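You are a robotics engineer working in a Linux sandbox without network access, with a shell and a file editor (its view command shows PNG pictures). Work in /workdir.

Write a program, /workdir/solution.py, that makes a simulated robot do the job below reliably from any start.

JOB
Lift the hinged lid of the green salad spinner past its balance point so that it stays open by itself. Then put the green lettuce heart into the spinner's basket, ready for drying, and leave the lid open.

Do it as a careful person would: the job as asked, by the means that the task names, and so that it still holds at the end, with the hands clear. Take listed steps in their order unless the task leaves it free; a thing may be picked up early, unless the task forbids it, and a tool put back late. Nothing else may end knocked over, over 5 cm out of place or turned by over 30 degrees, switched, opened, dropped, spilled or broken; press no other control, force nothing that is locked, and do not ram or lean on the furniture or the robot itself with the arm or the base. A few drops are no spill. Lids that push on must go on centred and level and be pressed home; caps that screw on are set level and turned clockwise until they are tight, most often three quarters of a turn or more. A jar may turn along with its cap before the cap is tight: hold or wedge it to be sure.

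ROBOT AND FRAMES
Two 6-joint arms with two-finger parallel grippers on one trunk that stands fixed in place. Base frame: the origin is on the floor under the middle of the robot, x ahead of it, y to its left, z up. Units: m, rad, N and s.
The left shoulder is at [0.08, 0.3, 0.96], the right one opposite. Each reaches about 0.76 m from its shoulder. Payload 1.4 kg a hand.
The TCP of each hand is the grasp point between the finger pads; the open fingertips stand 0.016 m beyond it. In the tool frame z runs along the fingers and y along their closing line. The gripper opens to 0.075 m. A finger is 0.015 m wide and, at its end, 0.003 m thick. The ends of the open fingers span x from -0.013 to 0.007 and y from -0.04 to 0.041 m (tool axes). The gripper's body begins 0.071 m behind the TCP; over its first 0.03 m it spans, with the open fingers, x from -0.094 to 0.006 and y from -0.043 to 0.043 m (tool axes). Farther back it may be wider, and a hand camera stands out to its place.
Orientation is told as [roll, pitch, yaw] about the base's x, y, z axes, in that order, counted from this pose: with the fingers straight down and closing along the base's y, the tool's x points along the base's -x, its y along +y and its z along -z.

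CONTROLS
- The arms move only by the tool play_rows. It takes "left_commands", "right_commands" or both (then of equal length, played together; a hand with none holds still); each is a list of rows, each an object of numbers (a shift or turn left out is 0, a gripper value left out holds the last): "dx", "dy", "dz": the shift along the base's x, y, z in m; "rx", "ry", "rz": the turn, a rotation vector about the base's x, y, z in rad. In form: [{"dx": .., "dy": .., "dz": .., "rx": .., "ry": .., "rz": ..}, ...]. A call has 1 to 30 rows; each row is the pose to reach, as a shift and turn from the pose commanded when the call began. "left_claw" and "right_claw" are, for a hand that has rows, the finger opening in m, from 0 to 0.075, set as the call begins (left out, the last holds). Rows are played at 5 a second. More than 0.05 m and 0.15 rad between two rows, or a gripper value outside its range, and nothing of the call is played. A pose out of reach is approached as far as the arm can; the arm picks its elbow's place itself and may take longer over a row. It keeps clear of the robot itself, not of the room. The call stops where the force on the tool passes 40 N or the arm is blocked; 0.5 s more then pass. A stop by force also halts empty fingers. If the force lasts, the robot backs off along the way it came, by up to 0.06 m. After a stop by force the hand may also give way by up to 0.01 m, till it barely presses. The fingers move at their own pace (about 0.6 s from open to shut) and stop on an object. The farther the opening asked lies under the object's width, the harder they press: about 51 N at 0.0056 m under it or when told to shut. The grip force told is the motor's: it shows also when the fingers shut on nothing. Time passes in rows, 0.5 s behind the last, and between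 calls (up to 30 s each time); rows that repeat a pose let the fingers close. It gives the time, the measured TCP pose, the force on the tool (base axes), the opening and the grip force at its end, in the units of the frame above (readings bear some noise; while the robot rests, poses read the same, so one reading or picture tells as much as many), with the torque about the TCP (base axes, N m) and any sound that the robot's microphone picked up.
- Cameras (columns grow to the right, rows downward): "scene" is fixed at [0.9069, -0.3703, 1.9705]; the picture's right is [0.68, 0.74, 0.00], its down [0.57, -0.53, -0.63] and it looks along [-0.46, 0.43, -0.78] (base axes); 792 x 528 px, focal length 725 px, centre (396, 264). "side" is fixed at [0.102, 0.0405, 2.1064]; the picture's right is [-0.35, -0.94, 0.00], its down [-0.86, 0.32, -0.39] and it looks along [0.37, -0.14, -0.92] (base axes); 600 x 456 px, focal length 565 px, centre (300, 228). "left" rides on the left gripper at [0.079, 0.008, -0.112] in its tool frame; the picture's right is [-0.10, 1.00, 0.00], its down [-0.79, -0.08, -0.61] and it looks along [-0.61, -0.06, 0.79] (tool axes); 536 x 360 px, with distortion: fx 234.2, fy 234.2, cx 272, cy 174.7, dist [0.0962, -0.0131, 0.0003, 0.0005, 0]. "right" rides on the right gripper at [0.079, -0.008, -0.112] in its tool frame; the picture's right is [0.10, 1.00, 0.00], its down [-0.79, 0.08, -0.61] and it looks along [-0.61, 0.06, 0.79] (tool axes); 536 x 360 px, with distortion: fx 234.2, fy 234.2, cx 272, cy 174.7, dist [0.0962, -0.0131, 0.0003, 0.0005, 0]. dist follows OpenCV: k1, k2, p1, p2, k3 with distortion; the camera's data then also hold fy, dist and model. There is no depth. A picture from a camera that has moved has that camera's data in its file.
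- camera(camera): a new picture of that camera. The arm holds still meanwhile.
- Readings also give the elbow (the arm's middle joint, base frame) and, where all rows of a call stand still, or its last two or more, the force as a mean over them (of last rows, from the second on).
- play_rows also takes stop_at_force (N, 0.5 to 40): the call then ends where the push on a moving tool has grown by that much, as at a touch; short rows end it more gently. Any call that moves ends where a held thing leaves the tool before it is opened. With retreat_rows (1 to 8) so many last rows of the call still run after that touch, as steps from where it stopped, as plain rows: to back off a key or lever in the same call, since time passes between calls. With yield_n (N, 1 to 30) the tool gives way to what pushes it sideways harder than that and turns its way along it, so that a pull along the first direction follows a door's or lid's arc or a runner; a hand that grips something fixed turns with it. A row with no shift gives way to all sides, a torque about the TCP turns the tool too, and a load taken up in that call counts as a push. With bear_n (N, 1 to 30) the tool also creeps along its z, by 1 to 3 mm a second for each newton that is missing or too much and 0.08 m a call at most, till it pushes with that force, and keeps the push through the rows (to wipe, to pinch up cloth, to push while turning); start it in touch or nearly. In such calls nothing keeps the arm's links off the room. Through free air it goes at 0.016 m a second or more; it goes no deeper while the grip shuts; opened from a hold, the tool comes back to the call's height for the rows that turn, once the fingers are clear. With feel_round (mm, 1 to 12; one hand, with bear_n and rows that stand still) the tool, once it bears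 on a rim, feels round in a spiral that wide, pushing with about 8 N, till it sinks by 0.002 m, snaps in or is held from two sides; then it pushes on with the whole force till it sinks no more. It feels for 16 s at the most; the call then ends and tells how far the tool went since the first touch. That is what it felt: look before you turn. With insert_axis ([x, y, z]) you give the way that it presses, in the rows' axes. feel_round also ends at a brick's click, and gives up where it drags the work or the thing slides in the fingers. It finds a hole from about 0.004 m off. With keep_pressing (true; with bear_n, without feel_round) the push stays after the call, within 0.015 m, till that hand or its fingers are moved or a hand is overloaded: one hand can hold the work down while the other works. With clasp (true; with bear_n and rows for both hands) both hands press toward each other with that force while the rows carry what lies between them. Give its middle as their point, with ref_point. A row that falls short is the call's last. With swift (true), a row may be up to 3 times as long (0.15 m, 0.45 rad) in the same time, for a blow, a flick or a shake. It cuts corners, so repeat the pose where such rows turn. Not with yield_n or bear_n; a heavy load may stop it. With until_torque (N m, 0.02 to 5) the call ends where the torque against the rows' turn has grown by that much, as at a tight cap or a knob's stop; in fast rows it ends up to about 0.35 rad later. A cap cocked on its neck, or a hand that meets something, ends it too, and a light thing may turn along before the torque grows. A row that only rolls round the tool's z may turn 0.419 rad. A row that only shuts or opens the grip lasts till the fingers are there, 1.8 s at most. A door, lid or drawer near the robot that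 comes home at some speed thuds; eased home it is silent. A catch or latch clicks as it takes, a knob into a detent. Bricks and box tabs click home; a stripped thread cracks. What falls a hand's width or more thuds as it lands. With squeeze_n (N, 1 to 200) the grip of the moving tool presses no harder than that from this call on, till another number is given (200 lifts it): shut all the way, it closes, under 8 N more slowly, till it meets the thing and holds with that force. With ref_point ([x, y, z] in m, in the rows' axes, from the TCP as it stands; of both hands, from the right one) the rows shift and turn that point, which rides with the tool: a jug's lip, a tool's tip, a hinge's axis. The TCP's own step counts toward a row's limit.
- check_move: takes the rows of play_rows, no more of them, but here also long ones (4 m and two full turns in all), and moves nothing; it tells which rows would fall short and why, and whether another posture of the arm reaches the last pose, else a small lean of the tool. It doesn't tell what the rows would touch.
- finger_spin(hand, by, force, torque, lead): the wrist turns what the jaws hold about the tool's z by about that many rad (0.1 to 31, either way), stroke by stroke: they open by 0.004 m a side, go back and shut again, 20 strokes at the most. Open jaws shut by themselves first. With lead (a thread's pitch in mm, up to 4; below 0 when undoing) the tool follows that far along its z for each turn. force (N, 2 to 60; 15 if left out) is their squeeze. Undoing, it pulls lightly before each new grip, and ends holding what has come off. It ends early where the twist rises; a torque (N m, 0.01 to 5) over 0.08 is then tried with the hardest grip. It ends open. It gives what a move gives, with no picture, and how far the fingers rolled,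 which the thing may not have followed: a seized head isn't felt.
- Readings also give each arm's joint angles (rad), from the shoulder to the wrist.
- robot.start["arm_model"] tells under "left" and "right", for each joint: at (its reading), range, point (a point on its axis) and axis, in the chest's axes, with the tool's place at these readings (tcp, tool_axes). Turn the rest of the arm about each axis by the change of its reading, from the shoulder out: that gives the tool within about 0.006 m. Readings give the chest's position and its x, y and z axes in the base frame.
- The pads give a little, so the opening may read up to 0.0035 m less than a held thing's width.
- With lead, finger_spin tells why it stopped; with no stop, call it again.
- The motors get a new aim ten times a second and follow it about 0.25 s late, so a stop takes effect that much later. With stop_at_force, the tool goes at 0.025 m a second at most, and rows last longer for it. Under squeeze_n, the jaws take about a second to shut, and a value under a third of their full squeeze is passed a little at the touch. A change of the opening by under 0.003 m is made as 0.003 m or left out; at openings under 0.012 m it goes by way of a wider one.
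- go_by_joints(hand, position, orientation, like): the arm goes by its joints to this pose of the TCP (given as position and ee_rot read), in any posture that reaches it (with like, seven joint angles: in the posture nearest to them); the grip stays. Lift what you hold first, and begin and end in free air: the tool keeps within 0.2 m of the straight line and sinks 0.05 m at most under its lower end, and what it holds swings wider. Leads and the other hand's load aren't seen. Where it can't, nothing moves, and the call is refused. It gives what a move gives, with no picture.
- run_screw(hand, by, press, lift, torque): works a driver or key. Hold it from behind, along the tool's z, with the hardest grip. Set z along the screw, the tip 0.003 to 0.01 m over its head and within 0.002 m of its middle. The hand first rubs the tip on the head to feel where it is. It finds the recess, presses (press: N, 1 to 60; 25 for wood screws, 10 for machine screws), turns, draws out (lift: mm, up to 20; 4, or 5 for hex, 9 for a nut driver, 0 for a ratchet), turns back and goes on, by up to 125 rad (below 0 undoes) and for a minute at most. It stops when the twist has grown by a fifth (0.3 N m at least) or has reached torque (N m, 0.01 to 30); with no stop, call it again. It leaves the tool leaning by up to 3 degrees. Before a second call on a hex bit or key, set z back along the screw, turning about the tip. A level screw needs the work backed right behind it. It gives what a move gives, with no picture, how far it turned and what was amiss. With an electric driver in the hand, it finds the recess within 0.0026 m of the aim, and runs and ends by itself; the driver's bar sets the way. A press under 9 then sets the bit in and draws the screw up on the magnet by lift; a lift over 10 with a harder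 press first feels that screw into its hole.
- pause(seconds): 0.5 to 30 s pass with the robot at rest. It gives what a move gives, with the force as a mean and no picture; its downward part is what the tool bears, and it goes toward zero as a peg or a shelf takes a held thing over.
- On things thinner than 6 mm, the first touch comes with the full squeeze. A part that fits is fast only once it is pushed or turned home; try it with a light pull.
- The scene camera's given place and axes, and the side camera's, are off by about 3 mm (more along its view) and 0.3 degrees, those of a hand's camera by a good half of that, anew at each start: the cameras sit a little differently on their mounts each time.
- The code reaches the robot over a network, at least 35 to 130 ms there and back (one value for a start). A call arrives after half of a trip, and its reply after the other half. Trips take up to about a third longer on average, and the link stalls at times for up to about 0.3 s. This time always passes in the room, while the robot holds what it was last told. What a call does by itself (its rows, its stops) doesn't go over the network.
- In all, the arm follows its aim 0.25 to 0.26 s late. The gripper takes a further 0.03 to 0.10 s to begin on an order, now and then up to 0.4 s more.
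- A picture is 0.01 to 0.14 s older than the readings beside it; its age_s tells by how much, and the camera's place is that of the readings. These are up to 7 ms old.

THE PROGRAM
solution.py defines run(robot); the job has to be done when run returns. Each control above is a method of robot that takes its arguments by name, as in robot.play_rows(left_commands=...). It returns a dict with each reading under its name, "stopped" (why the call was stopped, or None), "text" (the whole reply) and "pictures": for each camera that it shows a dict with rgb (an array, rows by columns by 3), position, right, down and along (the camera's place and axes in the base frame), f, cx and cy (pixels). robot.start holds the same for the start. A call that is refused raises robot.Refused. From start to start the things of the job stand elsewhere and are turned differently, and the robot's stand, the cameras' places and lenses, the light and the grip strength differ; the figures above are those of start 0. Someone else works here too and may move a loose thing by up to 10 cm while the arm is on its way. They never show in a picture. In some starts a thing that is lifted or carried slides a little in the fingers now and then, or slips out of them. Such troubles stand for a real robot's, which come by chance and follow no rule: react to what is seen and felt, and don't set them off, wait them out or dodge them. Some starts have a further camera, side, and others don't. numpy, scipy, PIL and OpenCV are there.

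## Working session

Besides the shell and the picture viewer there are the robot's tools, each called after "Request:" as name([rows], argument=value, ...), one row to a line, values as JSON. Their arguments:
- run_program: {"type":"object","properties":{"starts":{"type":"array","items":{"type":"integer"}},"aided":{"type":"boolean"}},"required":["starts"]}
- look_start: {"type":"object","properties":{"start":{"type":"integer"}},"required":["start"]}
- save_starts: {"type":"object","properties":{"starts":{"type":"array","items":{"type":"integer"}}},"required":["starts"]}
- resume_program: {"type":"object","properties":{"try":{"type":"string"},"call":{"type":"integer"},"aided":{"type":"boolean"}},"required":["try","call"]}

Start 0 reads:
t: 0.0
left_position: [0.3058, 0.2997, 1.0333]
left_ee_rot: [-0.007, -0.004, -0.004]
left_force: [0.9, 0.2, -0.2]
left_ft_torque: [0.03, -0.02, -0.02]
left_finger_gap: 0.0751
left_grip_force: 0.0
left_joint angles: [-0.003, 0.084, 0.0, 1.525, 1.531, 1.564, -0.005]
left_elbow: [0.1021, 0.3, 1.2228]
right_position: [0.2367, -0.4631, 1.0346]
right_ee_rot: [-0.01, 0.0, -0.003]
right_force: [-0.2, 0.9, -0.6]
right_ft_torque: [-0.02, -0.03, -0.05]
right_finger_gap: 0.0751
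right_grip_force: 0.0
right_joint angles: [-0.632, 0.023, 0.0, 1.583, 1.529, 1.58, -0.628]
right_elbow: [0.0811, -0.3149, 1.2241]
chest position: [-0.0, -0.0001, 0.9601]
chest axes: [[1.0, 0.0, 0.0], [0.0, 1.0, 0.0], [0.0, 0.0, 1.0]]
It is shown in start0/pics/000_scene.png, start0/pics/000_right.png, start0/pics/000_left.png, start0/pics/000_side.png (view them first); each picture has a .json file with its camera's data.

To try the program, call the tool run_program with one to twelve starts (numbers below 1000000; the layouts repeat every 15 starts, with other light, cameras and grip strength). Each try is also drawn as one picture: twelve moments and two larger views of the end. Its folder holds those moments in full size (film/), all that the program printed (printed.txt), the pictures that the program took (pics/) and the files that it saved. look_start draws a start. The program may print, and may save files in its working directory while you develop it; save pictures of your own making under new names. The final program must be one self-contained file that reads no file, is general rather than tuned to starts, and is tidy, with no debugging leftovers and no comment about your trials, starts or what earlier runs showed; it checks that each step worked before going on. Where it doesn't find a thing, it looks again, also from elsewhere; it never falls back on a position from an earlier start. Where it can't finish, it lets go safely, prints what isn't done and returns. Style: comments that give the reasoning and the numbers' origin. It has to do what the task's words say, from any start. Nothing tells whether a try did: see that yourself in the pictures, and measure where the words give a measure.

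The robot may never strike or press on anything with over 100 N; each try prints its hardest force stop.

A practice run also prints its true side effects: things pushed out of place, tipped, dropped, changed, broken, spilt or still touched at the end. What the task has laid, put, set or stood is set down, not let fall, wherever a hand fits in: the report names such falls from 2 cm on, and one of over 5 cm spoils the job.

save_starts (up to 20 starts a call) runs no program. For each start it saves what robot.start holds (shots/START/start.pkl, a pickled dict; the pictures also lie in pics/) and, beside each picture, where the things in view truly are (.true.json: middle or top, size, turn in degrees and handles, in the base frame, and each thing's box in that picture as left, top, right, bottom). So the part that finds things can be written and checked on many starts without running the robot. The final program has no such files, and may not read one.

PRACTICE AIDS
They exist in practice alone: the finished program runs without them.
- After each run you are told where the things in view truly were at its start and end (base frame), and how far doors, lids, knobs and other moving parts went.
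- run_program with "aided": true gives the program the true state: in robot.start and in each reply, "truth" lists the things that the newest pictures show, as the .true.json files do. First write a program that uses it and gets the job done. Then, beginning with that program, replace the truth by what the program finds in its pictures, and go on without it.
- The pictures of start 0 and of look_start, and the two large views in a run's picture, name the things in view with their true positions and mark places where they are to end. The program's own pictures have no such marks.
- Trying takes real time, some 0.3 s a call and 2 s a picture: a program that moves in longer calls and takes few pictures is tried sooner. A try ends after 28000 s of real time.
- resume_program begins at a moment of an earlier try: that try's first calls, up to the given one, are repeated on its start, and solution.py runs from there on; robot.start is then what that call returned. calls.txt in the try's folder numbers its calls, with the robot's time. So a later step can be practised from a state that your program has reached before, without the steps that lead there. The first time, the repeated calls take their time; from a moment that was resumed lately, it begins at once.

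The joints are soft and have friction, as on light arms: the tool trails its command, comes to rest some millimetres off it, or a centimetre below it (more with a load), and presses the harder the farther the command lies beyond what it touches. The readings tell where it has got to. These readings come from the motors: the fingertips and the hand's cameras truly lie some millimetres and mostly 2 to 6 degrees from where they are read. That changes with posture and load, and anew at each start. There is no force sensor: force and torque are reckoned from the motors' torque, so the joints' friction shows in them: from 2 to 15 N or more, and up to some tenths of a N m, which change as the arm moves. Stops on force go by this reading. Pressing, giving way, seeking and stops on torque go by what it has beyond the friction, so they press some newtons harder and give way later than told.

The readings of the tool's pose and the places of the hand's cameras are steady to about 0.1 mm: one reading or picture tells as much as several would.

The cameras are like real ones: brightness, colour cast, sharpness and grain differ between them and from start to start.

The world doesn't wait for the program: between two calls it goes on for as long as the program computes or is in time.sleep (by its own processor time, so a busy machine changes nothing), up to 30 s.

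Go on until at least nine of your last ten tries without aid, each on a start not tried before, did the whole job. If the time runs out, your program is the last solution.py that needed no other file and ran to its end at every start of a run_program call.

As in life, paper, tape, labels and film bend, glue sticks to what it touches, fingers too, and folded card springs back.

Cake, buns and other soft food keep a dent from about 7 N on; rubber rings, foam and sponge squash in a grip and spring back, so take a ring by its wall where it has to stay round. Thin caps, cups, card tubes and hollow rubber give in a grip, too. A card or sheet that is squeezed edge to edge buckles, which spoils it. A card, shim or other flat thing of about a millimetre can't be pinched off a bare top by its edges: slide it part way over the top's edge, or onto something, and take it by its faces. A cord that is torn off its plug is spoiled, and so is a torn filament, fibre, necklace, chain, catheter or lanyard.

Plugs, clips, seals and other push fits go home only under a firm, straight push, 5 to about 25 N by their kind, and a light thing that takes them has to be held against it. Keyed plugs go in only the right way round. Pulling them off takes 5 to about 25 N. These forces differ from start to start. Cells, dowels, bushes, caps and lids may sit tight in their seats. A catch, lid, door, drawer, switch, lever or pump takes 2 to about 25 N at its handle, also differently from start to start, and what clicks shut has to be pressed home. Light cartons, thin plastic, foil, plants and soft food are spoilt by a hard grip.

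```bash
cd /workdir; ls -laR . | head -50; cat start0/pics/*.json; nproc; free -g; python3 -c "import numpy, scipy, cv2, PIL; print(numpy.__version__, scipy.__version__, cv2.__version__, PIL.__version__)"; python3 --version; pip list 2>/dev/null
```

```text
.:
total 16
drwxr-xr-x  4 agent agent 4096 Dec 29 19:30 .
drwxr-xr-x 22 root  root  4096 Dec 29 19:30 ..
drwxr-xr-x  2 agent agent 4096 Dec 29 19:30 pics
drwxr-xr-x  3 agent agent 4096 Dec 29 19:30 start0

./pics:
total 8
drwxr-xr-x 2 agent agent 4096 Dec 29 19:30 .
drwxr-xr-x 4 agent agent 4096 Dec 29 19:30 ..

./start0:
total 12
drwxr-xr-x 3 agent agent 4096 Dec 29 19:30 .
drwxr-xr-x 4 agent agent 4096 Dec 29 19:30 ..
drwxr-xr-x 2 agent agent 4096 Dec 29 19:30 pics

./start0/pics:
total 1616
drwxr-xr-x 2 agent agent   4096 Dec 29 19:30 .
drwxr-xr-x 3 agent agent   4096 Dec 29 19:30 ..
-rw-r--r-- 1 agent agent    275 Jan  1  1970 000_left.json
-rw-r--r-- 1 agent agent 256115 Jan  1  1970 000_left.png
-rw-r--r-- 1 agent agent    276 Jan  1  1970 000_right.json
-rw-r--r-- 1 agent agent 284143 Jan  1  1970 000_right.png
-rw-r--r-- 1 agent agent    197 Jan  1  1970 000_scene.json
-rw-r--r-- 1 agent agent 674531 Jan  1  1970 000_scene.png
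-rw-r--r-- 1 agent agent    198 Jan  1  1970 000_side.json
-rw-r--r-- 1 agent agent 407003 Jan  1  1970 000_side.png
{"position": [0.2261, 0.3081, 1.1451], "right": [0.1, 0.9949, -0.0064], "down": [0.7835, -0.0747, 0.6169], "along": [0.6133, -0.0667, -0.7871], "f": 234.2, "cx": 272.0, "cy": 174.7, "fy": 234.2, "dist": [0.0962, -0.0131, 0.0003, 0.0005, 0], "model": "radial", "age_s": 0.074}{"position": [0.1574, -0.4695, 1.148], "right": [-0.094, 0.9955, -0.0103], "down": [0.7861, 0.0806, 0.6129], "along": [0.6109, 0.0495, -0.7901], "f": 234.2, "cx": 272.0, "cy": 174.7, "fy": 234.2, "dist": [0.0962, -0.0131, 0.0003, 0.0005, 0], "model": "radial", "age_s": 0.084}{"position": [0.9069, -0.3703, 1.9705], "right": [0.6776, 0.7355, 0.0], "down": [0.5717, -0.5267, -0.6291], "along": [-0.4627, 0.4263, -0.7773], "f": 725.3, "cx": 396.0, "cy": 264.0, "age_s": 0.08}{"position": [0.102, 0.0405, 2.1064], "right": [-0.3518, -0.9361, 0.0], "down": [-0.8608, 0.3235, -0.3928], "along": [0.3677, -0.1382, -0.9196], "f": 565.4, "cx": 300.0, "cy": 228.0, "age_s": 0.087}2
               total        used        free      shared  buff/cache   available
Mem:               3           0           3           0           0           3
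Swap:              0           0           0
2.3.5 1.16.1 4.12.0 12.3.0
Python 3.13.15
```

View /workdir/start0/pics/000_scene.png

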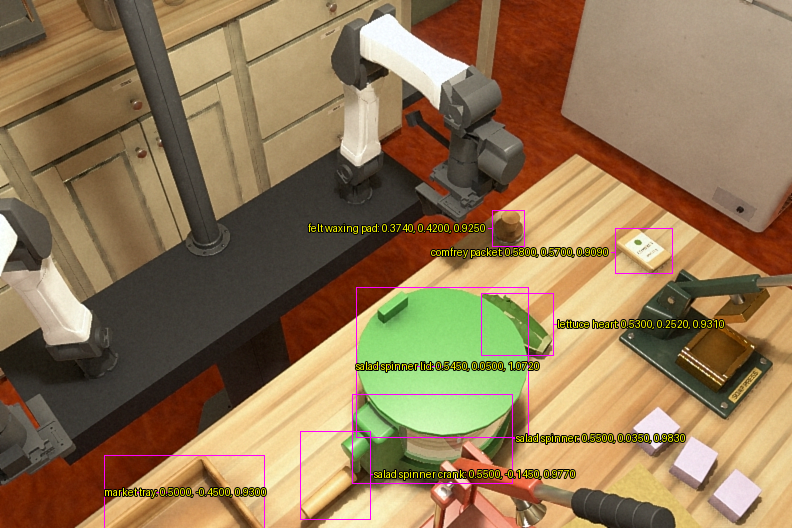

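View /workdir/start0/pics/000_side.png

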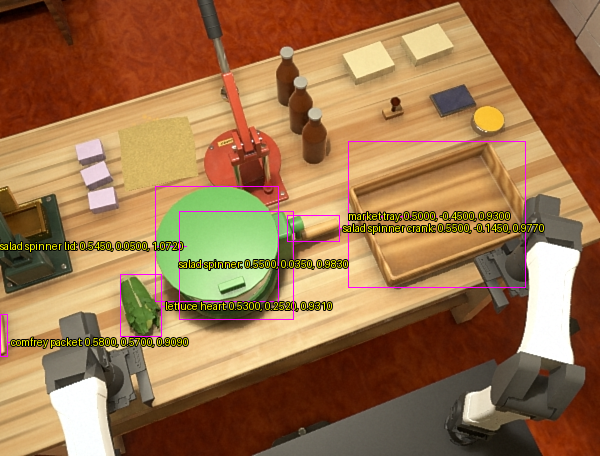

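View /workdir/start0/pics/000_left.png

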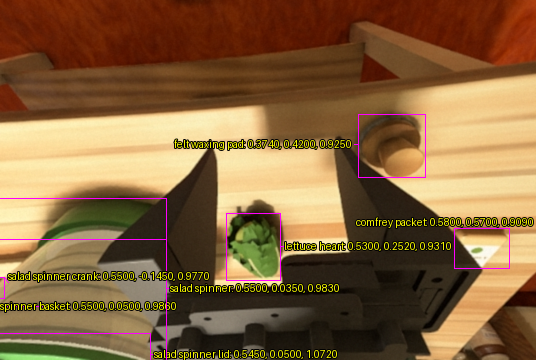

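View /workdir/start0/pics/000_right.png

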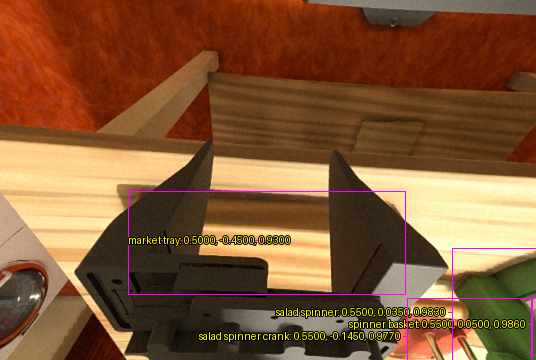

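Request:
save_starts(starts=[0,1,2,3,4,5,6,7,8,9,10,11,12,13,14,15,16,17,18,19])

```text
shots/0: start.pkl, pics/000_scene.true.json, pics/000_right.true.json, pics/000_left.true.json, pics/000_side.true.json
shots/1: start.pkl, pics/000_scene.true.json, pics/000_right.true.json, pics/000_left.true.json, pics/000_side.true.json
shots/2: start.pkl, pics/000_scene.true.json, pics/000_right.true.json, pics/000_left.true.json, pics/000_side.true.json
shots/3: start.pkl, pics/000_scene.true.json, pics/000_right.true.json, pics/000_left.true.json, pics/000_side.true.json
shots/4: start.pkl, pics/000_scene.true.json, pics/000_right.true.json, pics/000_left.true.json, pics/000_side.true.json
shots/5: start.pkl, pics/000_scene.true.json, pics/000_right.true.json, pics/000_left.true.json, pics/000_side.true.json
shots/6: start.pkl, pics/000_scene.true.json, pics/000_right.true.json, pics/000_left.true.json, pics/000_side.true.json
shots/7: start.pkl, pics/000_scene.true.json, pics/000_right.true.json, pics/000_left.true.json, pics/000_side.true.json
shots/8: start.pkl, pics/000_scene.true.json, pics/000_right.true.json, pics/000_left.true.json, pics/000_side.true.json
shots/9: start.pkl, pics/000_scene.true.json, pics/000_right.true.json, pics/000_left.true.json, pics/000_side.true.json
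shots/10: start.pkl, pics/000_scene.true.json, pics/000_right.true.json, pics/000_left.true.json, pics/000_side.true.json
shots/11: start.pkl, pics/000_scene.true.json, pics/000_right.true.json, pics/000_left.true.json, pics/000_side.true.json
shots/12: start.pkl, pics/000_scene.true.json, pics/000_right.true.json, pics/000_left.true.json, pics/000_side.true.json
shots/13: start.pkl, pics/000_scene.true.json, pics/000_right.true.json, pics/000_left.true.json, pics/000_side.true.json
shots/14: start.pkl, pics/000_scene.true.json, pics/000_right.true.json, pics/000_left.true.json, pics/000_side.true.json
shots/15: start.pkl, pics/000_scene.true.json, pics/000_right.true.json, pics/000_left.true.json, pics/000_side.true.json
shots/16: start.pkl, pics/000_scene.true.json, pics/000_right.true.json, pics/000_left.true.json, pics/000_side.true.json
shots/17: start.pkl, pics/000_scene.true.json, pics/000_right.true.json, pics/000_left.true.json, pics/000_side.true.json
shots/18: start.pkl, pics/000_scene.true.json, pics/000_right.true.json, pics/000_left.true.json, pics/000_side.true.json
shots/19: start.pkl, pics/000_scene.true.json, pics/000_right.true.json, pics/000_left.true.json, pics/000_side.true.json
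```

Request:
look_start(start=1)

```text
t: 0.0
left_position: [0.3065, 0.2996, 1.0333]
left_ee_rot: [-0.007, -0.005, -0.002]
left_force: [0.5, -0.5, 0.0]
left_ft_torque: [0.01, -0.01, 0.01]
left_finger_gap: 0.075
left_grip_force: 0.0
left_joint angles: [-0.002, 0.084, 0.0, 1.525, 1.527, 1.564, -0.003]
left_elbow: [0.1021, 0.2999, 1.2231]
right_position: [0.2365, -0.4627, 1.0345]
right_ee_rot: [-0.009, 0.001, -0.005]
right_force: [0.3, -0.5, 0.2]
right_ft_torque: [0.0, 0.02, 0.01]
right_finger_gap: 0.075
right_grip_force: 0.0
right_joint angles: [-0.632, 0.024, 0.0, 1.585, 1.531, 1.578, -0.627]
right_elbow: [0.0814, -0.3149, 1.224]
chest position: [0.0001, 0.0, 0.9601]
chest axes: [[1.0, 0.0, 0.0], [0.0, 1.0, 0.0], [0.0, 0.0, 1.0]]
pictures: runs/002_start1/pics/000_scene.png, runs/002_start1/pics/000_right.png, runs/002_start1/pics/000_left.png, runs/002_start1/pics/000_side.png
```

```bash
cd /workdir; ls shots/0 shots/0/pics; cat shots/0/pics/000_scene.true.json; echo; cat shots/0/pics/000_left.true.json; echo; python3 -c "
import pickle
d=pickle.load(open('shots/0/start.pkl','rb'))
for k,v in d.items():
    if k=='pictures':
        for c,p in v.items(): print(c,{a:(b if a!='rgb' else b.shape) for a,b in p.items()})
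    else: print(k,repr(v))
"
```

```text
shots/0:
pics
start.pkl

shots/0/pics:
000_left.json
000_left.png
000_left.true.json
000_right.json
000_right.png
000_right.true.json
000_scene.json
000_scene.png
000_scene.true.json
000_side.json
000_side.png
000_side.true.json
{"time_s": 0.0, "things": [{"name": "salad spinner lid", "centre": [0.545, 0.05, 1.072], "handles": [[0.448, 0.05, 1.09]], "moves": "turns", "axis": [0.0, 1.0, 0.0], "pivot": [0.675, 0.05, 1.071], "now": -0.0, "shut_open": [0.0, 100.0], "box": [356, 287, 528, 437]}, {"name": "lettuce heart", "centre": [0.53, 0.252, 0.931], "size": [0.141, 0.076, 0.062], "yaw": -172.0, "tilt": 0, "foot_top_z": [0.9, 0.962], "box": [481, 293, 553, 355]}, {"name": "felt waxing pad", "centre": [0.374, 0.42, 0.925], "size": [0.06, 0.06, 0.05], "yaw": 97.0, "tilt": 0, "foot_top_z": [0.9, 0.95], "box": [492, 210, 524, 246]}, {"name": "market tray", "centre": [0.5, -0.45, 0.93], "size": [0.36, 0.24, 0.06], "yaw": 90.0, "tilt": 0, "foot_top_z": [0.9, 0.96], "box": [104, 455, 264, 528]}, {"name": "spinner basket", "centre": [0.55, 0.05, 0.986], "moves": "turns", "axis": [0.0, 0.0, 1.0], "pivot": [0.55, 0.05, 0.95], "now": 0.0, "shut_open": [0.0, 360.0]}, {"name": "salad spinner", "centre": [0.55, 0.035, 0.983], "size": [0.27, 0.24, 0.165], "yaw": -90.0, "tilt": 0, "foot_top_z": [0.9, 1.065], "box": [352, 394, 512, 483]}, {"name": "comfrey packet", "centre": [0.58, 0.57, 0.909], "size": [0.06, 0.09, 0.018], "yaw": 86.0, "tilt": 0, "foot_top_z": [0.9, 0.918], "box": [615, 228, 672, 273]}, {"name": "salad spinner crank", "centre": [0.55, -0.145, 0.977], "handles": [[0.55, -0.175, 0.95]], "moves": "turns", "axis": [0.0, 1.0, 0.0], "pivot": [0.55, -0.1, 1.02], "now": 0.0, "shut_open": [0.0, 360.0], "box": [300, 431, 370, 519]}]}
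{"time_s": 0.0, "things": [{"name": "salad spinner lid", "centre": [0.545, 0.05, 1.072], "handles": [[0.448, 0.05, 1.09]], "moves": "turns", "axis": [0.0, 1.0, 0.0], "pivot": [0.675, 0.05, 1.071], "now": -0.0, "shut_open": [0.0, 100.0], "box": [-29, 333, 150, 376]}, {"name": "lettuce heart", "centre": [0.53, 0.252, 0.931], "size": [0.141, 0.076, 0.062], "yaw": -172.0, "tilt": 0, "foot_top_z": [0.9, 0.962], "box": [226, 213, 280, 280]}, {"name": "felt waxing pad", "centre": [0.374, 0.42, 0.925], "size": [0.06, 0.06, 0.05], "yaw": 97.0, "tilt": 0, "foot_top_z": [0.9, 0.95], "box": [358, 114, 425, 177]}, {"name": "market tray", "centre": [0.5, -0.45, 0.93], "size": [0.36, 0.24, 0.06], "yaw": 90.0, "tilt": 0, "foot_top_z": [0.9, 0.96]}, {"name": "spinner basket", "centre": [0.55, 0.05, 0.986], "moves": "turns", "axis": [0.0, 0.0, 1.0], "pivot": [0.55, 0.05, 0.95], "now": 0.0, "shut_open": [0.0, 360.0], "box": [-29, 239, 166, 376]}, {"name": "salad spinner", "centre": [0.55, 0.035, 0.983], "size": [0.27, 0.24, 0.165], "yaw": -90.0, "tilt": 0, "foot_top_z": [0.9, 1.065], "box": [-29, 198, 166, 376]}, {"name": "comfrey packet", "centre": [0.58, 0.57, 0.909], "size": [0.06, 0.09, 0.018], "yaw": 86.0, "tilt": 0, "foot_top_z": [0.9, 0.918], "box": [454, 228, 509, 268]}, {"name": "salad spinner crank", "centre": [0.55, -0.145, 0.977], "handles": [[0.55, -0.175, 0.95]], "moves": "turns", "axis": [0.0, 1.0, 0.0], "pivot": [0.55, -0.1, 1.02], "now": 0.0, "shut_open": [0.0, 360.0], "box": [-24, 277, 4, 298]}]}
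stopped None
text 't: 0.0\nleft_position: [0.3058, 0.2997, 1.0333]\nleft_ee_rot: [-0.007, -0.004, -0.004]\nleft_force: [0.9, 0.2, -0.2]\nleft_ft_torque: [0.03, -0.02, -0.02]\nleft_finger_gap: 0.0751\nleft_grip_force: 0.0\nleft_joint angles: [-0.003, 0.084, 0.0, 1.525, 1.531, 1.564, -0.005]\nleft_elbow: [0.1021, 0.3, 1.2228]\nright_position: [0.2367, -0.4631, 1.0346]\nright_ee_rot: [-0.01, 0.0, -0.003]\nright_force: [-0.2, 0.9, -0.6]\nright_ft_torque: [-0.02, -0.03, -0.05]\nright_finger_gap: 0.0751\nright_grip_force: 0.0\nright_joint angles: [-0.632, 0.023, 0.0, 1.583, 1.529, 1.58, -0.628]\nright_elbow: [0.0811, -0.3149, 1.2241]\nchest position: [-0.0, -0.0001, 0.9601]\nchest axes: [[1.0, 0.0, 0.0], [0.0, 1.0, 0.0], [0.0, 0.0, 1.0]]'
t 0.0
left_position [0.3058, 0.2997, 1.0333]
left_ee_rot [-0.007, -0.004, -0.004]
left_force [0.9, 0.2, -0.2]
left_ft_torque [0.03, -0.02, -0.02]
left_finger_gap 0.0751
left_grip_force 0.0
left_joint angles [-0.003, 0.084, 0.0, 1.525, 1.531, 1.564, -0.005]
left_elbow [0.1021, 0.3, 1.2228]
right_position [0.2367, -0.4631, 1.0346]
right_ee_rot [-0.01, 0.0, -0.003]
right_force [-0.2, 0.9, -0.6]
right_ft_torque [-0.02, -0.03, -0.05]
right_finger_gap 0.0751
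right_grip_force 0.0
right_joint angles [-0.632, 0.023, 0.0, 1.583, 1.529, 1.58, -0.628]
right_elbow [0.0811, -0.3149, 1.2241]
chest position [-0.0, -0.0001, 0.9601]
chest axes [[1.0, 0.0, 0.0], [0.0, 1.0, 0.0], [0.0, 0.0, 1.0]]
scene {'position': array([ 0.9069, -0.3703,  1.9705]), 'right': array([0.6776, 0.7355, 0.    ]), 'down': array([ 0.5717, -0.5267, -0.6291]), 'along': array([-0.4627,  0.4263, -0.7773]), 'f': 725.3, 'cx': 396.0, 'cy': 264.0, 'age_s': 0.08, 'rgb': (528, 792, 3)}
right {'position': array([ 0.1574, -0.4695,  1.148 ]), 'right': array([-0.094 ,  0.9955, -0.0103]), 'down': array([0.7861, 0.0806, 0.6129]), 'along': array([ 0.6109,  0.0495, -0.7901]), 'f': 234.2, 'cx': 272.0, 'cy': 174.7, 'fy': 234.2, 'dist': array([ 0.0962, -0.0131,  0.0003,  0.0005,  0.    ]), 'model': 'radial', 'age_s': 0.084, 'rgb': (360, 536, 3)}
left {'position': array([0.2261, 0.3081, 1.1451]), 'right': array([ 0.1   ,  0.9949, -0.0064]), 'down': array([ 0.7835, -0.0747,  0.6169]), 'along': array([ 0.6133, -0.0667, -0.7871]), 'f': 234.2, 'cx': 272.0, 'cy': 174.7, 'fy': 234.2, 'dist': array([ 0.0962, -0.0131,  0.0003,  0.0005,  0.    ]), 'model': 'radial', 'age_s': 0.074, 'rgb': (360, 536, 3)}
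side {'position': array([0.102 , 0.0405, 2.1064]), 'right': array([-0.3518, -0.9361,  0.    ]), 'down': array([-0.8608,  0.3235, -0.3928]), 'along': array([ 0.3677, -0.1382, -0.9196]), 'f': 565.4, 'cx': 300.0, 'cy': 228.0, 'age_s': 0.087, 'rgb': (456, 600, 3)}
arm_model {'left': {'at': [-0.00279, 0.0829, 0.0, 1.52577, 1.52978, 1.56294, -0.00576], 'range': [[-2.58309, 3.01942], [-1.53589, 2.05949], [0.0, 0.0], [0.03491, 3.05433], [-1.53589, 1.53589], [0.03491, 3.10669], [-2.05949, 2.05949]], 'point': [[0.06, 0.3, -0.0409], [0.08, 0.3, 0.0], [0.08, 0.3, 0.0], [0.1019, 0.3001, 0.2631], [0.349, 0.3008, 0.3138], [0.3887, 0.3009, 0.2399], [0.3493, 0.3006, 0.2045]], 'axis': [[0.0, 0.0, -1.0], [-0.0029, 1.0, 0.0], [0.0, 0.0, 0.0], [-0.0029, 1.0, 0.0], [-0.0029, 1.0, 0.0], [1.0, 0.0029, 0.0031], [-0.0031, 0.0078, 1.0]], 'slides': [False, False, False, False, False, False, False], 'tcp': [0.3057, 0.2997, 0.0733], 'tool_axes': [[-1.0, 0.0028, -0.0031], [0.0028, 1.0, -0.0078], [0.0031, -0.0078, -1.0]]}, 'right': {'at': [-0.63198, 0.02304, 0.0, 1.58354, 1.52873, 1.5797, -0.62832], 'range': [[-2.58309, 3.01942], [-1.53589, 2.05949], [0.0, 0.0], [0.03491, 3.05433], [-1.53589, 1.53589], [0.03491, 3.10669], [-2.05949, 2.05949]], 'point': [[0.06, -0.3, -0.0409], [0.0762, -0.3118, 0.0], [0.0762, -0.3118, 0.0], [0.0811, -0.3154, 0.2639], [0.2804, -0.4613, 0.3151], [0.3126, -0.4849, 0.2414], [0.2807, -0.462, 0.2058]], 'axis': [[0.0, 0.0, 1.0], [0.5907, 0.8069, 0.0], [0.0, 0.0, 0.0], [0.5907, 0.8069, 0.0], [0.5907, 0.8069, 0.0], [-0.8069, 0.5907, -0.0062], [-0.0003, -0.0109, -0.9999]], 'slides': [False, False, False, False, False, False, False], 'tcp': [0.2367, -0.4632, 0.0748], 'tool_axes': [[-1.0, 0.0036, 0.0002], [0.0035, 0.9999, -0.0109], [-0.0003, -0.0109, -0.9999]]}}
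```

```bash
cd /workdir; python3 -c "
import json,glob
for s in range(20):
    T={}
    for f in glob.glob(f'shots/{s}/pics/*.true.json'):
        d=json.load(open(f))
        if isinstance(d,dict): d=d.get('things',d)
        for t in d: T[t['name']]=t
    print(s, len(glob.glob(f'shots/{s}/pics/*.true.json')))
    for n,t in T.items():
        if 'spinner' in n or 'lettuce' in n: print('   ',{k:v for k,v in t.items() if k!='box'})
"
```

```text
0 4
    {'name': 'salad spinner lid', 'centre': [0.545, 0.05, 1.072], 'handles': [[0.448, 0.05, 1.09]], 'moves': 'turns', 'axis': [0.0, 1.0, 0.0], 'pivot': [0.675, 0.05, 1.071], 'now': -0.0, 'shut_open': [0.0, 100.0]}
    {'name': 'lettuce heart', 'centre': [0.53, 0.252, 0.931], 'size': [0.141, 0.076, 0.062], 'yaw': -172.0, 'tilt': 0, 'foot_top_z': [0.9, 0.962]}
    {'name': 'spinner basket', 'centre': [0.55, 0.05, 0.986], 'moves': 'turns', 'axis': [0.0, 0.0, 1.0], 'pivot': [0.55, 0.05, 0.95], 'now': 0.0, 'shut_open': [0.0, 360.0]}
    {'name': 'salad spinner', 'centre': [0.55, 0.035, 0.983], 'size': [0.27, 0.24, 0.165], 'yaw': -90.0, 'tilt': 0, 'foot_top_z': [0.9, 1.065]}
    {'name': 'salad spinner crank', 'centre': [0.55, -0.145, 0.977], 'handles': [[0.55, -0.175, 0.95]], 'moves': 'turns', 'axis': [0.0, 1.0, 0.0], 'pivot': [0.55, -0.1, 1.02], 'now': 0.0, 'shut_open': [0.0, 360.0]}
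1 4
    {'name': 'salad spinner lid', 'centre': [0.545, 0.0, 1.072], 'handles': [[0.448, 0.0, 1.09]], 'moves': 'turns', 'axis': [0.0, 1.0, 0.0], 'pivot': [0.675, 0.0, 1.071], 'now': -0.0, 'shut_open': [0.0, 100.0]}
    {'name': 'lettuce heart', 'centre': [0.614, 0.231, 0.931], 'size': [0.141, 0.076, 0.062], 'yaw': -159.0, 'tilt': 0, 'foot_top_z': [0.9, 0.962]}
    {'name': 'spinner basket', 'centre': [0.55, 0.0, 0.986], 'moves': 'turns', 'axis': [0.0, 0.0, 1.0], 'pivot': [0.55, 0.0, 0.95], 'now': 0.0, 'shut_open': [0.0, 360.0]}
    {'name': 'salad spinner', 'centre': [0.55, -0.015, 0.983], 'size': [0.27, 0.24, 0.165], 'yaw': -90.0, 'tilt': 0, 'foot_top_z': [0.9, 1.065]}
    {'name': 'salad spinner crank', 'centre': [0.55, -0.195, 0.977], 'handles': [[0.55, -0.225, 0.95]], 'moves': 'turns', 'axis': [0.0, 1.0, 0.0], 'pivot': [0.55, -0.15, 1.02], 'now': 0.0, 'shut_open': [0.0, 360.0]}
2 4
    {'name': 'salad spinner lid', 'centre': [0.545, 0.0, 1.072], 'handles': [[0.448, 0.0, 1.09]], 'moves': 'turns', 'axis': [0.0, 1.0, 0.0], 'pivot': [0.675, 0.0, 1.071], 'now': -0.0, 'shut_open': [0.0, 100.0]}
    {'name': 'lettuce heart', 'centre': [0.618, 0.183, 0.931], 'size': [0.141, 0.076, 0.062], 'yaw': 171.0, 'tilt': 0, 'foot_top_z': [0.9, 0.962]}
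    {'name': 'spinner basket', 'centre': [0.55, 0.0, 0.986], 'moves': 'turns', 'axis': [0.0, 0.0, 1.0], 'pivot': [0.55, 0.0, 0.95], 'now': 0.0, 'shut_open': [0.0, 360.0]}
    {'name': 'salad spinner', 'centre': [0.55, -0.015, 0.983], 'size': [0.27, 0.24, 0.165], 'yaw': -90.0, 'tilt': 0, 'foot_top_z': [0.9, 1.065]}
    {'name': 'salad spinner crank', 'centre': [0.55, -0.195, 0.977], 'handles': [[0.55, -0.225, 0.95]], 'moves': 'turns', 'axis': [0.0, 1.0, 0.0], 'pivot': [0.55, -0.15, 1.02], 'now': 0.0, 'shut_open': [0.0, 360.0]}
3 4
    {'name': 'salad spinner lid', 'centre': [0.545, 0.0, 1.072], 'handles': [[0.448, 0.0, 1.09]], 'moves': 'turns', 'axis': [0.0, 1.0, 0.0], 'pivot': [0.675, 0.0, 1.071], 'now': -0.0, 'shut_open': [0.0, 100.0]}
    {'name': 'lettuce heart', 'centre': [0.463, 0.287, 0.931], 'size': [0.141, 0.076, 0.062], 'yaw': 23.0, 'tilt': 0, 'foot_top_z': [0.9, 0.962]}
    {'name': 'spinner basket', 'centre': [0.55, 0.0, 0.986], 'moves': 'turns', 'axis': [0.0, 0.0, 1.0], 'pivot': [0.55, 0.0, 0.95], 'now': 0.0, 'shut_open': [0.0, 360.0]}
    {'name': 'salad spinner', 'centre': [0.55, -0.015, 0.983], 'size': [0.27, 0.24, 0.165], 'yaw': -90.0, 'tilt': 0, 'foot_top_z': [0.9, 1.065]}
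    {'name': 'salad spinner crank', 'centre': [0.55, -0.195, 0.977], 'handles': [[0.55, -0.225, 0.95]], 'moves': 'turns', 'axis': [0.0, 1.0, 0.0], 'pivot': [0.55, -0.15, 1.02], 'now': 0.0, 'shut_open': [0.0, 360.0]}
4 4
    {'name': 'salad spinner lid', 'centre': [0.545, 0.0, 1.072], 'handles': [[0.448, 0.0, 1.09]], 'moves': 'turns', 'axis': [0.0, 1.0, 0.0], 'pivot': [0.675, 0.0, 1.071], 'now': -0.0, 'shut_open': [0.0, 100.0]}
    {'name': 'lettuce heart', 'centre': [0.694, 0.227, 0.931], 'size': [0.141, 0.076, 0.062], 'yaw': -44.0, 'tilt': 0, 'foot_top_z': [0.9, 0.962]}
    {'name': 'spinner basket', 'centre': [0.55, 0.0, 0.986], 'moves': 'turns', 'axis': [0.0, 0.0, 1.0], 'pivot': [0.55, 0.0, 0.95], 'now': 0.0, 'shut_open': [0.0, 360.0]}
    {'name': 'salad spinner', 'centre': [0.55, -0.015, 0.983], 'size': [0.27, 0.24, 0.165], 'yaw': -90.0, 'tilt': 0, 'foot_top_z': [0.9, 1.065]}
    {'name': 'salad spinner crank', 'centre': [0.55, -0.195, 0.977], 'handles': [[0.55, -0.225, 0.95]], 'moves': 'turns', 'axis': [0.0, 1.0, 0.0], 'pivot': [0.55, -0.15, 1.02], 'now': 0.0, 'shut_open': [0.0, 360.0]}
5 4
    {'name': 'salad spinner lid', 'centre': [0.545, 0.0, 1.072], 'handles': [[0.448, 0.0, 1.09]], 'moves': 'turns', 'axis': [0.0, 1.0, 0.0], 'pivot': [0.675, 0.0, 1.071], 'now': -0.0, 'shut_open': [0.0, 100.0]}
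    {'name': 'lettuce heart', 'centre': [0.636, 0.244, 0.931], 'size': [0.141, 0.076, 0.062], 'yaw': -32.0, 'tilt': 0, 'foot_top_z': [0.9, 0.962]}
    {'name': 'spinner basket', 'centre': [0.55, 0.0, 0.986], 'moves': 'turns', 'axis': [0.0, 0.0, 1.0], 'pivot': [0.55, 0.0, 0.95], 'now': 0.0, 'shut_open': [0.0, 360.0]}
    {'name': 'salad spinner', 'centre': [0.55, -0.015, 0.983], 'size': [0.27, 0.24, 0.165], 'yaw': -90.0, 'tilt': 0, 'foot_top_z': [0.9, 1.065]}
    {'name': 'salad spinner crank', 'centre': [0.55, -0.195, 0.977], 'handles': [[0.55, -0.225, 0.95]], 'moves': 'turns', 'axis': [0.0, 1.0, 0.0], 'pivot': [0.55, -0.15, 1.02], 'now': 0.0, 'shut_open': [0.0, 360.0]}
6 4
    {'name': 'salad spinner lid', 'centre': [0.595, -0.15, 1.072], 'handles': [[0.498, -0.15, 1.09]], 'moves': 'turns', 'axis': [0.0, 1.0, 0.0], 'pivot': [0.725, -0.15, 1.071], 'now': -0.0, 'shut_open': [0.0, 100.0]}
    {'name': 'lettuce heart', 'centre': [0.524, 0.094, 0.931], 'size': [0.141, 0.076, 0.062], 'yaw': 71.0, 'tilt': 0, 'foot_top_z': [0.9, 0.962]}
    {'name': 'salad spinner crank', 'centre': [0.6, -0.345, 0.977], 'handles': [[0.6, -0.375, 0.95]], 'moves': 'turns', 'axis': [0.0, 1.0, 0.0], 'pivot': [0.6, -0.3, 1.02], 'now': 0.0, 'shut_open': [0.0, 360.0]}
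    {'name': 'salad spinner', 'centre': [0.6, -0.165, 0.983], 'size': [0.27, 0.24, 0.165], 'yaw': -90.0, 'tilt': 0, 'foot_top_z': [0.9, 1.065]}
    {'name': 'spinner basket', 'centre': [0.6, -0.15, 0.986], 'moves': 'turns', 'axis': [0.0, 0.0, 1.0], 'pivot': [0.6, -0.15, 0.95], 'now': 0.0, 'shut_open': [0.0, 360.0]}
7 4
    {'name': 'salad spinner lid', 'centre': [0.545, 0.0, 1.072], 'handles': [[0.448, 0.0, 1.09]], 'moves': 'turns', 'axis': [0.0, 1.0, 0.0], 'pivot': [0.675, 0.0, 1.071], 'now': -0.0, 'shut_open': [0.0, 100.0]}
    {'name': 'lettuce heart', 'centre': [0.677, 0.218, 0.931], 'size': [0.141, 0.076, 0.062], 'yaw': -37.0, 'tilt': 0, 'foot_top_z': [0.9, 0.962]}
    {'name': 'spinner basket', 'centre': [0.55, 0.0, 0.986], 'moves': 'turns', 'axis': [0.0, 0.0, 1.0], 'pivot': [0.55, 0.0, 0.95], 'now': 0.0, 'shut_open': [0.0, 360.0]}
    {'name': 'salad spinner crank', 'centre': [0.55, -0.195, 0.977], 'handles': [[0.55, -0.225, 0.95]], 'moves': 'turns', 'axis': [0.0, 1.0, 0.0], 'pivot': [0.55, -0.15, 1.02], 'now': 0.0, 'shut_open': [0.0, 360.0]}
    {'name': 'salad spinner', 'centre': [0.55, -0.015, 0.983], 'size': [0.27, 0.24, 0.165], 'yaw': -90.0, 'tilt': 0, 'foot_top_z': [0.9, 1.065]}
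8 4
    {'name': 'salad spinner lid', 'centre': [0.545, 0.0, 1.072], 'handles': [[0.448, 0.0, 1.09]], 'moves': 'turns', 'axis': [0.0, 1.0, 0.0], 'pivot': [0.675, 0.0, 1.071], 'now': -0.0, 'shut_open': [0.0, 100.0]}
    {'name': 'lettuce heart', 'centre': [0.665, 0.261, 0.931], 'size': [0.141, 0.076, 0.062], 'yaw': -1.0, 'tilt': 0, 'foot_top_z': [0.9, 0.962]}
    {'name': 'spinner basket', 'centre': [0.55, 0.0, 0.986], 'moves': 'turns', 'axis': [0.0, 0.0, 1.0], 'pivot': [0.55, 0.0, 0.95], 'now': 0.0, 'shut_open': [0.0, 360.0]}
    {'name': 'salad spinner', 'centre': [0.55, -0.015, 0.983], 'size': [0.27, 0.24, 0.165], 'yaw': -90.0, 'tilt': 0, 'foot_top_z': [0.9, 1.065]}
    {'name': 'salad spinner crank', 'centre': [0.55, -0.195, 0.977], 'handles': [[0.55, -0.225, 0.95]], 'moves': 'turns', 'axis': [0.0, 1.0, 0.0], 'pivot': [0.55, -0.15, 1.02], 'now': 0.0, 'shut_open': [0.0, 360.0]}
9 4
    {'name': 'salad spinner lid', 'centre': [0.545, 0.0, 1.072], 'handles': [[0.448, 0.0, 1.09]], 'moves': 'turns', 'axis': [0.0, 1.0, 0.0], 'pivot': [0.675, 0.0, 1.071], 'now': -0.0, 'shut_open': [0.0, 100.0]}
    {'name': 'lettuce heart', 'centre': [0.487, 0.287, 0.931], 'size': [0.141, 0.076, 0.062], 'yaw': -42.0, 'tilt': 0, 'foot_top_z': [0.9, 0.962]}
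    {'name': 'spinner basket', 'centre': [0.55, 0.0, 0.986], 'moves': 'turns', 'axis': [0.0, 0.0, 1.0], 'pivot': [0.55, 0.0, 0.95], 'now': 0.0, 'shut_open': [0.0, 360.0]}
    {'name': 'salad spinner', 'centre': [0.55, -0.015, 0.983], 'size': [0.27, 0.24, 0.165], 'yaw': -90.0, 'tilt': 0, 'foot_top_z': [0.9, 1.065]}
    {'name': 'salad spinner crank', 'centre': [0.55, -0.195, 0.977], 'handles': [[0.55, -0.225, 0.95]], 'moves': 'turns', 'axis': [0.0, 1.0, 0.0], 'pivot': [0.55, -0.15, 1.02], 'now': 0.0, 'shut_open': [0.0, 360.0]}
10 4
    {'name': 'salad spinner lid', 'centre': [0.545, -0.05, 1.072], 'handles': [[0.448, -0.05, 1.09]], 'moves': 'turns', 'axis': [0.0, 1.0, 0.0], 'pivot': [0.675, -0.05, 1.071], 'now': -0.0, 'shut_open': [0.0, 100.0]}
    {'name': 'lettuce heart', 'centre': [0.529, 0.239, 0.931], 'size': [0.141, 0.076, 0.062], 'yaw': -163.0, 'tilt': 0, 'foot_top_z': [0.9, 0.962]}
    {'name': 'salad spinner crank', 'centre': [0.55, -0.245, 0.977], 'handles': [[0.55, -0.275, 0.95]], 'moves': 'turns', 'axis': [0.0, 1.0, 0.0], 'pivot': [0.55, -0.2, 1.02], 'now': 0.0, 'shut_open': [0.0, 360.0]}
    {'name': 'spinner basket', 'centre': [0.55, -0.05, 0.986], 'moves': 'turns', 'axis': [0.0, 0.0, 1.0], 'pivot': [0.55, -0.05, 0.95], 'now': 0.0, 'shut_open': [0.0, 360.0]}
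11 4
    {'name': 'salad spinner lid', 'centre': [0.545, -0.1, 1.072], 'handles': [[0.448, -0.1, 1.09]], 'moves': 'turns', 'axis': [0.0, 1.0, 0.0], 'pivot': [0.675, -0.1, 1.071], 'now': -0.0, 'shut_open': [0.0, 100.0]}
    {'name': 'lettuce heart', 'centre': [0.423, 0.144, 0.931], 'size': [0.141, 0.076, 0.062], 'yaw': 28.0, 'tilt': 0, 'foot_top_z': [0.9, 0.962]}
    {'name': 'salad spinner crank', 'centre': [0.55, -0.295, 0.977], 'handles': [[0.55, -0.325, 0.95]], 'moves': 'turns', 'axis': [0.0, 1.0, 0.0], 'pivot': [0.55, -0.25, 1.02], 'now': 0.0, 'shut_open': [0.0, 360.0]}
12 4
    {'name': 'salad spinner lid', 'centre': [0.545, -0.1, 1.072], 'handles': [[0.448, -0.1, 1.09]], 'moves': 'turns', 'axis': [0.0, 1.0, 0.0], 'pivot': [0.675, -0.1, 1.071], 'now': -0.0, 'shut_open': [0.0, 100.0]}
    {'name': 'lettuce heart', 'centre': [0.677, 0.113, 0.931], 'size': [0.141, 0.076, 0.062], 'yaw': 124.0, 'tilt': 0, 'foot_top_z': [0.9, 0.962]}
    {'name': 'salad spinner crank', 'centre': [0.55, -0.295, 0.977], 'handles': [[0.55, -0.325, 0.95]], 'moves': 'turns', 'axis': [0.0, 1.0, 0.0], 'pivot': [0.55, -0.25, 1.02], 'now': 0.0, 'shut_open': [0.0, 360.0]}
    {'name': 'spinner basket', 'centre': [0.55, -0.1, 0.986], 'moves': 'turns', 'axis': [0.0, 0.0, 1.0], 'pivot': [0.55, -0.1, 0.95], 'now': 0.0, 'shut_open': [0.0, 360.0]}
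13 4
    {'name': 'salad spinner lid', 'centre': [0.545, 0.0, 1.072], 'handles': [[0.448, 0.0, 1.09]], 'moves': 'turns', 'axis': [0.0, 1.0, 0.0], 'pivot': [0.675, 0.0, 1.071], 'now': -0.0, 'shut_open': [0.0, 100.0]}
    {'name': 'lettuce heart', 'centre': [0.626, 0.268, 0.931], 'size': [0.141, 0.076, 0.062], 'yaw': 17.0, 'tilt': 0, 'foot_top_z': [0.9, 0.962]}
    {'name': 'spinner basket', 'centre': [0.55, 0.0, 0.986], 'moves': 'turns', 'axis': [0.0, 0.0, 1.0], 'pivot': [0.55, 0.0, 0.95], 'now': 0.0, 'shut_open': [0.0, 360.0]}
    {'name': 'salad spinner crank', 'centre': [0.55, -0.195, 0.977], 'handles': [[0.55, -0.225, 0.95]], 'moves': 'turns', 'axis': [0.0, 1.0, 0.0], 'pivot': [0.55, -0.15, 1.02], 'now': 0.0, 'shut_open': [0.0, 360.0]}
    {'name': 'salad spinner', 'centre': [0.55, -0.015, 0.983], 'size': [0.27, 0.24, 0.165], 'yaw': -90.0, 'tilt': 0, 'foot_top_z': [0.9, 1.065]}
14 4
    {'name': 'salad spinner lid', 'centre': [0.545, 0.05, 1.072], 'handles': [[0.448, 0.05, 1.09]], 'moves': 'turns', 'axis': [0.0, 1.0, 0.0], 'pivot': [0.675, 0.05, 1.071], 'now': -0.0, 'shut_open': [0.0, 100.0]}
    {'name': 'lettuce heart', 'centre': [0.605, 0.294, 0.931], 'size': [0.141, 0.076, 0.062], 'yaw': -79.0, 'tilt': 0, 'foot_top_z': [0.9, 0.962]}
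    {'name': 'spinner basket', 'centre': [0.55, 0.05, 0.986], 'moves': 'turns', 'axis': [0.0, 0.0, 1.0], 'pivot': [0.55, 0.05, 0.95], 'now': 0.0, 'shut_open': [0.0, 360.0]}
    {'name': 'salad spinner', 'centre': [0.55, 0.035, 0.983], 'size': [0.27, 0.24, 0.165], 'yaw': -90.0, 'tilt': 0, 'foot_top_z': [0.9, 1.065]}
    {'name': 'salad spinner crank', 'centre': [0.55, -0.145, 0.977], 'handles': [[0.55, -0.175, 0.95]], 'moves': 'turns', 'axis': [0.0, 1.0, 0.0], 'pivot': [0.55, -0.1, 1.02], 'now': 0.0, 'shut_open': [0.0, 360.0]}
15 4
    {'name': 'salad spinner lid', 'centre': [0.545, 0.05, 1.072], 'handles': [[0.448, 0.05, 1.09]], 'moves': 'turns', 'axis': [0.0, 1.0, 0.0], 'pivot': [0.675, 0.05, 1.071], 'now': -0.0, 'shut_open': [0.0, 100.0]}
    {'name': 'lettuce heart', 'centre': [0.53, 0.252, 0.931], 'size': [0.141, 0.076, 0.062], 'yaw': -172.0, 'tilt': 0, 'foot_top_z': [0.9, 0.962]}
    {'name': 'spinner basket', 'centre': [0.55, 0.05, 0.986], 'moves': 'turns', 'axis': [0.0, 0.0, 1.0], 'pivot': [0.55, 0.05, 0.95], 'now': 0.0, 'shut_open': [0.0, 360.0]}
    {'name': 'salad spinner', 'centre': [0.55, 0.035, 0.983], 'size': [0.27, 0.24, 0.165], 'yaw': -90.0, 'tilt': 0, 'foot_top_z': [0.9, 1.065]}
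    {'name': 'salad spinner crank', 'centre': [0.55, -0.145, 0.977], 'handles': [[0.55, -0.175, 0.95]], 'moves': 'turns', 'axis': [0.0, 1.0, 0.0], 'pivot': [0.55, -0.1, 1.02], 'now': 0.0, 'shut_open': [0.0, 360.0]}
16 4
    {'name': 'salad spinner lid', 'centre': [0.545, 0.0, 1.072], 'handles': [[0.448, 0.0, 1.09]], 'moves': 'turns', 'axis': [0.0, 1.0, 0.0], 'pivot': [0.675, 0.0, 1.071], 'now': -0.0, 'shut_open': [0.0, 100.0]}
    {'name': 'lettuce heart', 'centre': [0.614, 0.231, 0.931], 'size': [0.141, 0.076, 0.062], 'yaw': -159.0, 'tilt': 0, 'foot_top_z': [0.9, 0.962]}
    {'name': 'spinner basket', 'centre': [0.55, 0.0, 0.986], 'moves': 'turns', 'axis': [0.0, 0.0, 1.0], 'pivot': [0.55, 0.0, 0.95], 'now': 0.0, 'shut_open': [0.0, 360.0]}
    {'name': 'salad spinner', 'centre': [0.55, -0.015, 0.983], 'size': [0.27, 0.24, 0.165], 'yaw': -90.0, 'tilt': 0, 'foot_top_z': [0.9, 1.065]}
    {'name': 'salad spinner crank', 'centre': [0.55, -0.195, 0.977], 'handles': [[0.55, -0.225, 0.95]], 'moves': 'turns', 'axis': [0.0, 1.0, 0.0], 'pivot': [0.55, -0.15, 1.02], 'now': 0.0, 'shut_open': [0.0, 360.0]}
17 4
    {'name': 'salad spinner lid', 'centre': [0.545, 0.0, 1.072], 'handles': [[0.448, 0.0, 1.09]], 'moves': 'turns', 'axis': [0.0, 1.0, 0.0], 'pivot': [0.675, 0.0, 1.071], 'now': -0.0, 'shut_open': [0.0, 100.0]}
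    {'name': 'lettuce heart', 'centre': [0.618, 0.183, 0.931], 'size': [0.141, 0.076, 0.062], 'yaw': 171.0, 'tilt': 0, 'foot_top_z': [0.9, 0.962]}
    {'name': 'spinner basket', 'centre': [0.55, 0.0, 0.986], 'moves': 'turns', 'axis': [0.0, 0.0, 1.0], 'pivot': [0.55, 0.0, 0.95], 'now': 0.0, 'shut_open': [0.0, 360.0]}
    {'name': 'salad spinner', 'centre': [0.55, -0.015, 0.983], 'size': [0.27, 0.24, 0.165], 'yaw': -90.0, 'tilt': 0, 'foot_top_z': [0.9, 1.065]}
    {'name': 'salad spinner crank', 'centre': [0.55, -0.195, 0.977], 'handles': [[0.55, -0.225, 0.95]], 'moves': 'turns', 'axis': [0.0, 1.0, 0.0], 'pivot': [0.55, -0.15, 1.02], 'now': 0.0, 'shut_open': [0.0, 360.0]}
18 4
    {'name': 'salad spinner lid', 'centre': [0.545, 0.0, 1.072], 'handles': [[0.448, 0.0, 1.09]], 'moves': 'turns', 'axis': [0.0, 1.0, 0.0], 'pivot': [0.675, 0.0, 1.071], 'now': -0.0, 'shut_open': [0.0, 100.0]}
    {'name': 'lettuce heart', 'centre': [0.463, 0.287, 0.931], 'size': [0.141, 0.076, 0.062], 'yaw': 23.0, 'tilt': 0, 'foot_top_z': [0.9, 0.962]}
    {'name': 'spinner basket', 'centre': [0.55, 0.0, 0.986], 'moves': 'turns', 'axis': [0.0, 0.0, 1.0], 'pivot': [0.55, 0.0, 0.95], 'now': 0.0, 'shut_open': [0.0, 360.0]}
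    {'name': 'salad spinner', 'centre': [0.55, -0.015, 0.983], 'size': [0.27, 0.24, 0.165], 'yaw': -90.0, 'tilt': 0, 'foot_top_z': [0.9, 1.065]}
    {'name': 'salad spinner crank', 'centre': [0.55, -0.195, 0.977], 'handles': [[0.55, -0.225, 0.95]], 'moves': 'turns', 'axis': [0.0, 1.0, 0.0], 'pivot': [0.55, -0.15, 1.02], 'now': 0.0, 'shut_open': [0.0, 360.0]}
19 4
    {'name': 'salad spinner lid', 'centre': [0.545, 0.0, 1.072], 'handles': [[0.448, 0.0, 1.09]], 'moves': 'turns', 'axis': [0.0, 1.0, 0.0], 'pivot': [0.675, 0.0, 1.071], 'now': -0.0, 'shut_open': [0.0, 100.0]}
    {'name': 'lettuce heart', 'centre': [0.694, 0.227, 0.931], 'size': [0.141, 0.076, 0.062], 'yaw': -44.0, 'tilt': 0, 'foot_top_z': [0.9, 0.962]}
    {'name': 'spinner basket', 'centre': [0.55, 0.0, 0.986], 'moves': 'turns', 'axis': [0.0, 0.0, 1.0], 'pivot': [0.55, 0.0, 0.95], 'now': 0.0, 'shut_open': [0.0, 360.0]}
    {'name': 'salad spinner', 'centre': [0.55, -0.015, 0.983], 'size': [0.27, 0.24, 0.165], 'yaw': -90.0, 'tilt': 0, 'foot_top_z': [0.9, 1.065]}
    {'name': 'salad spinner crank', 'centre': [0.55, -0.195, 0.977], 'handles': [[0.55, -0.225, 0.95]], 'moves': 'turns', 'axis': [0.0, 1.0, 0.0], 'pivot': [0.55, -0.15, 1.02], 'now': 0.0, 'shut_open': [0.0, 360.0]}
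```

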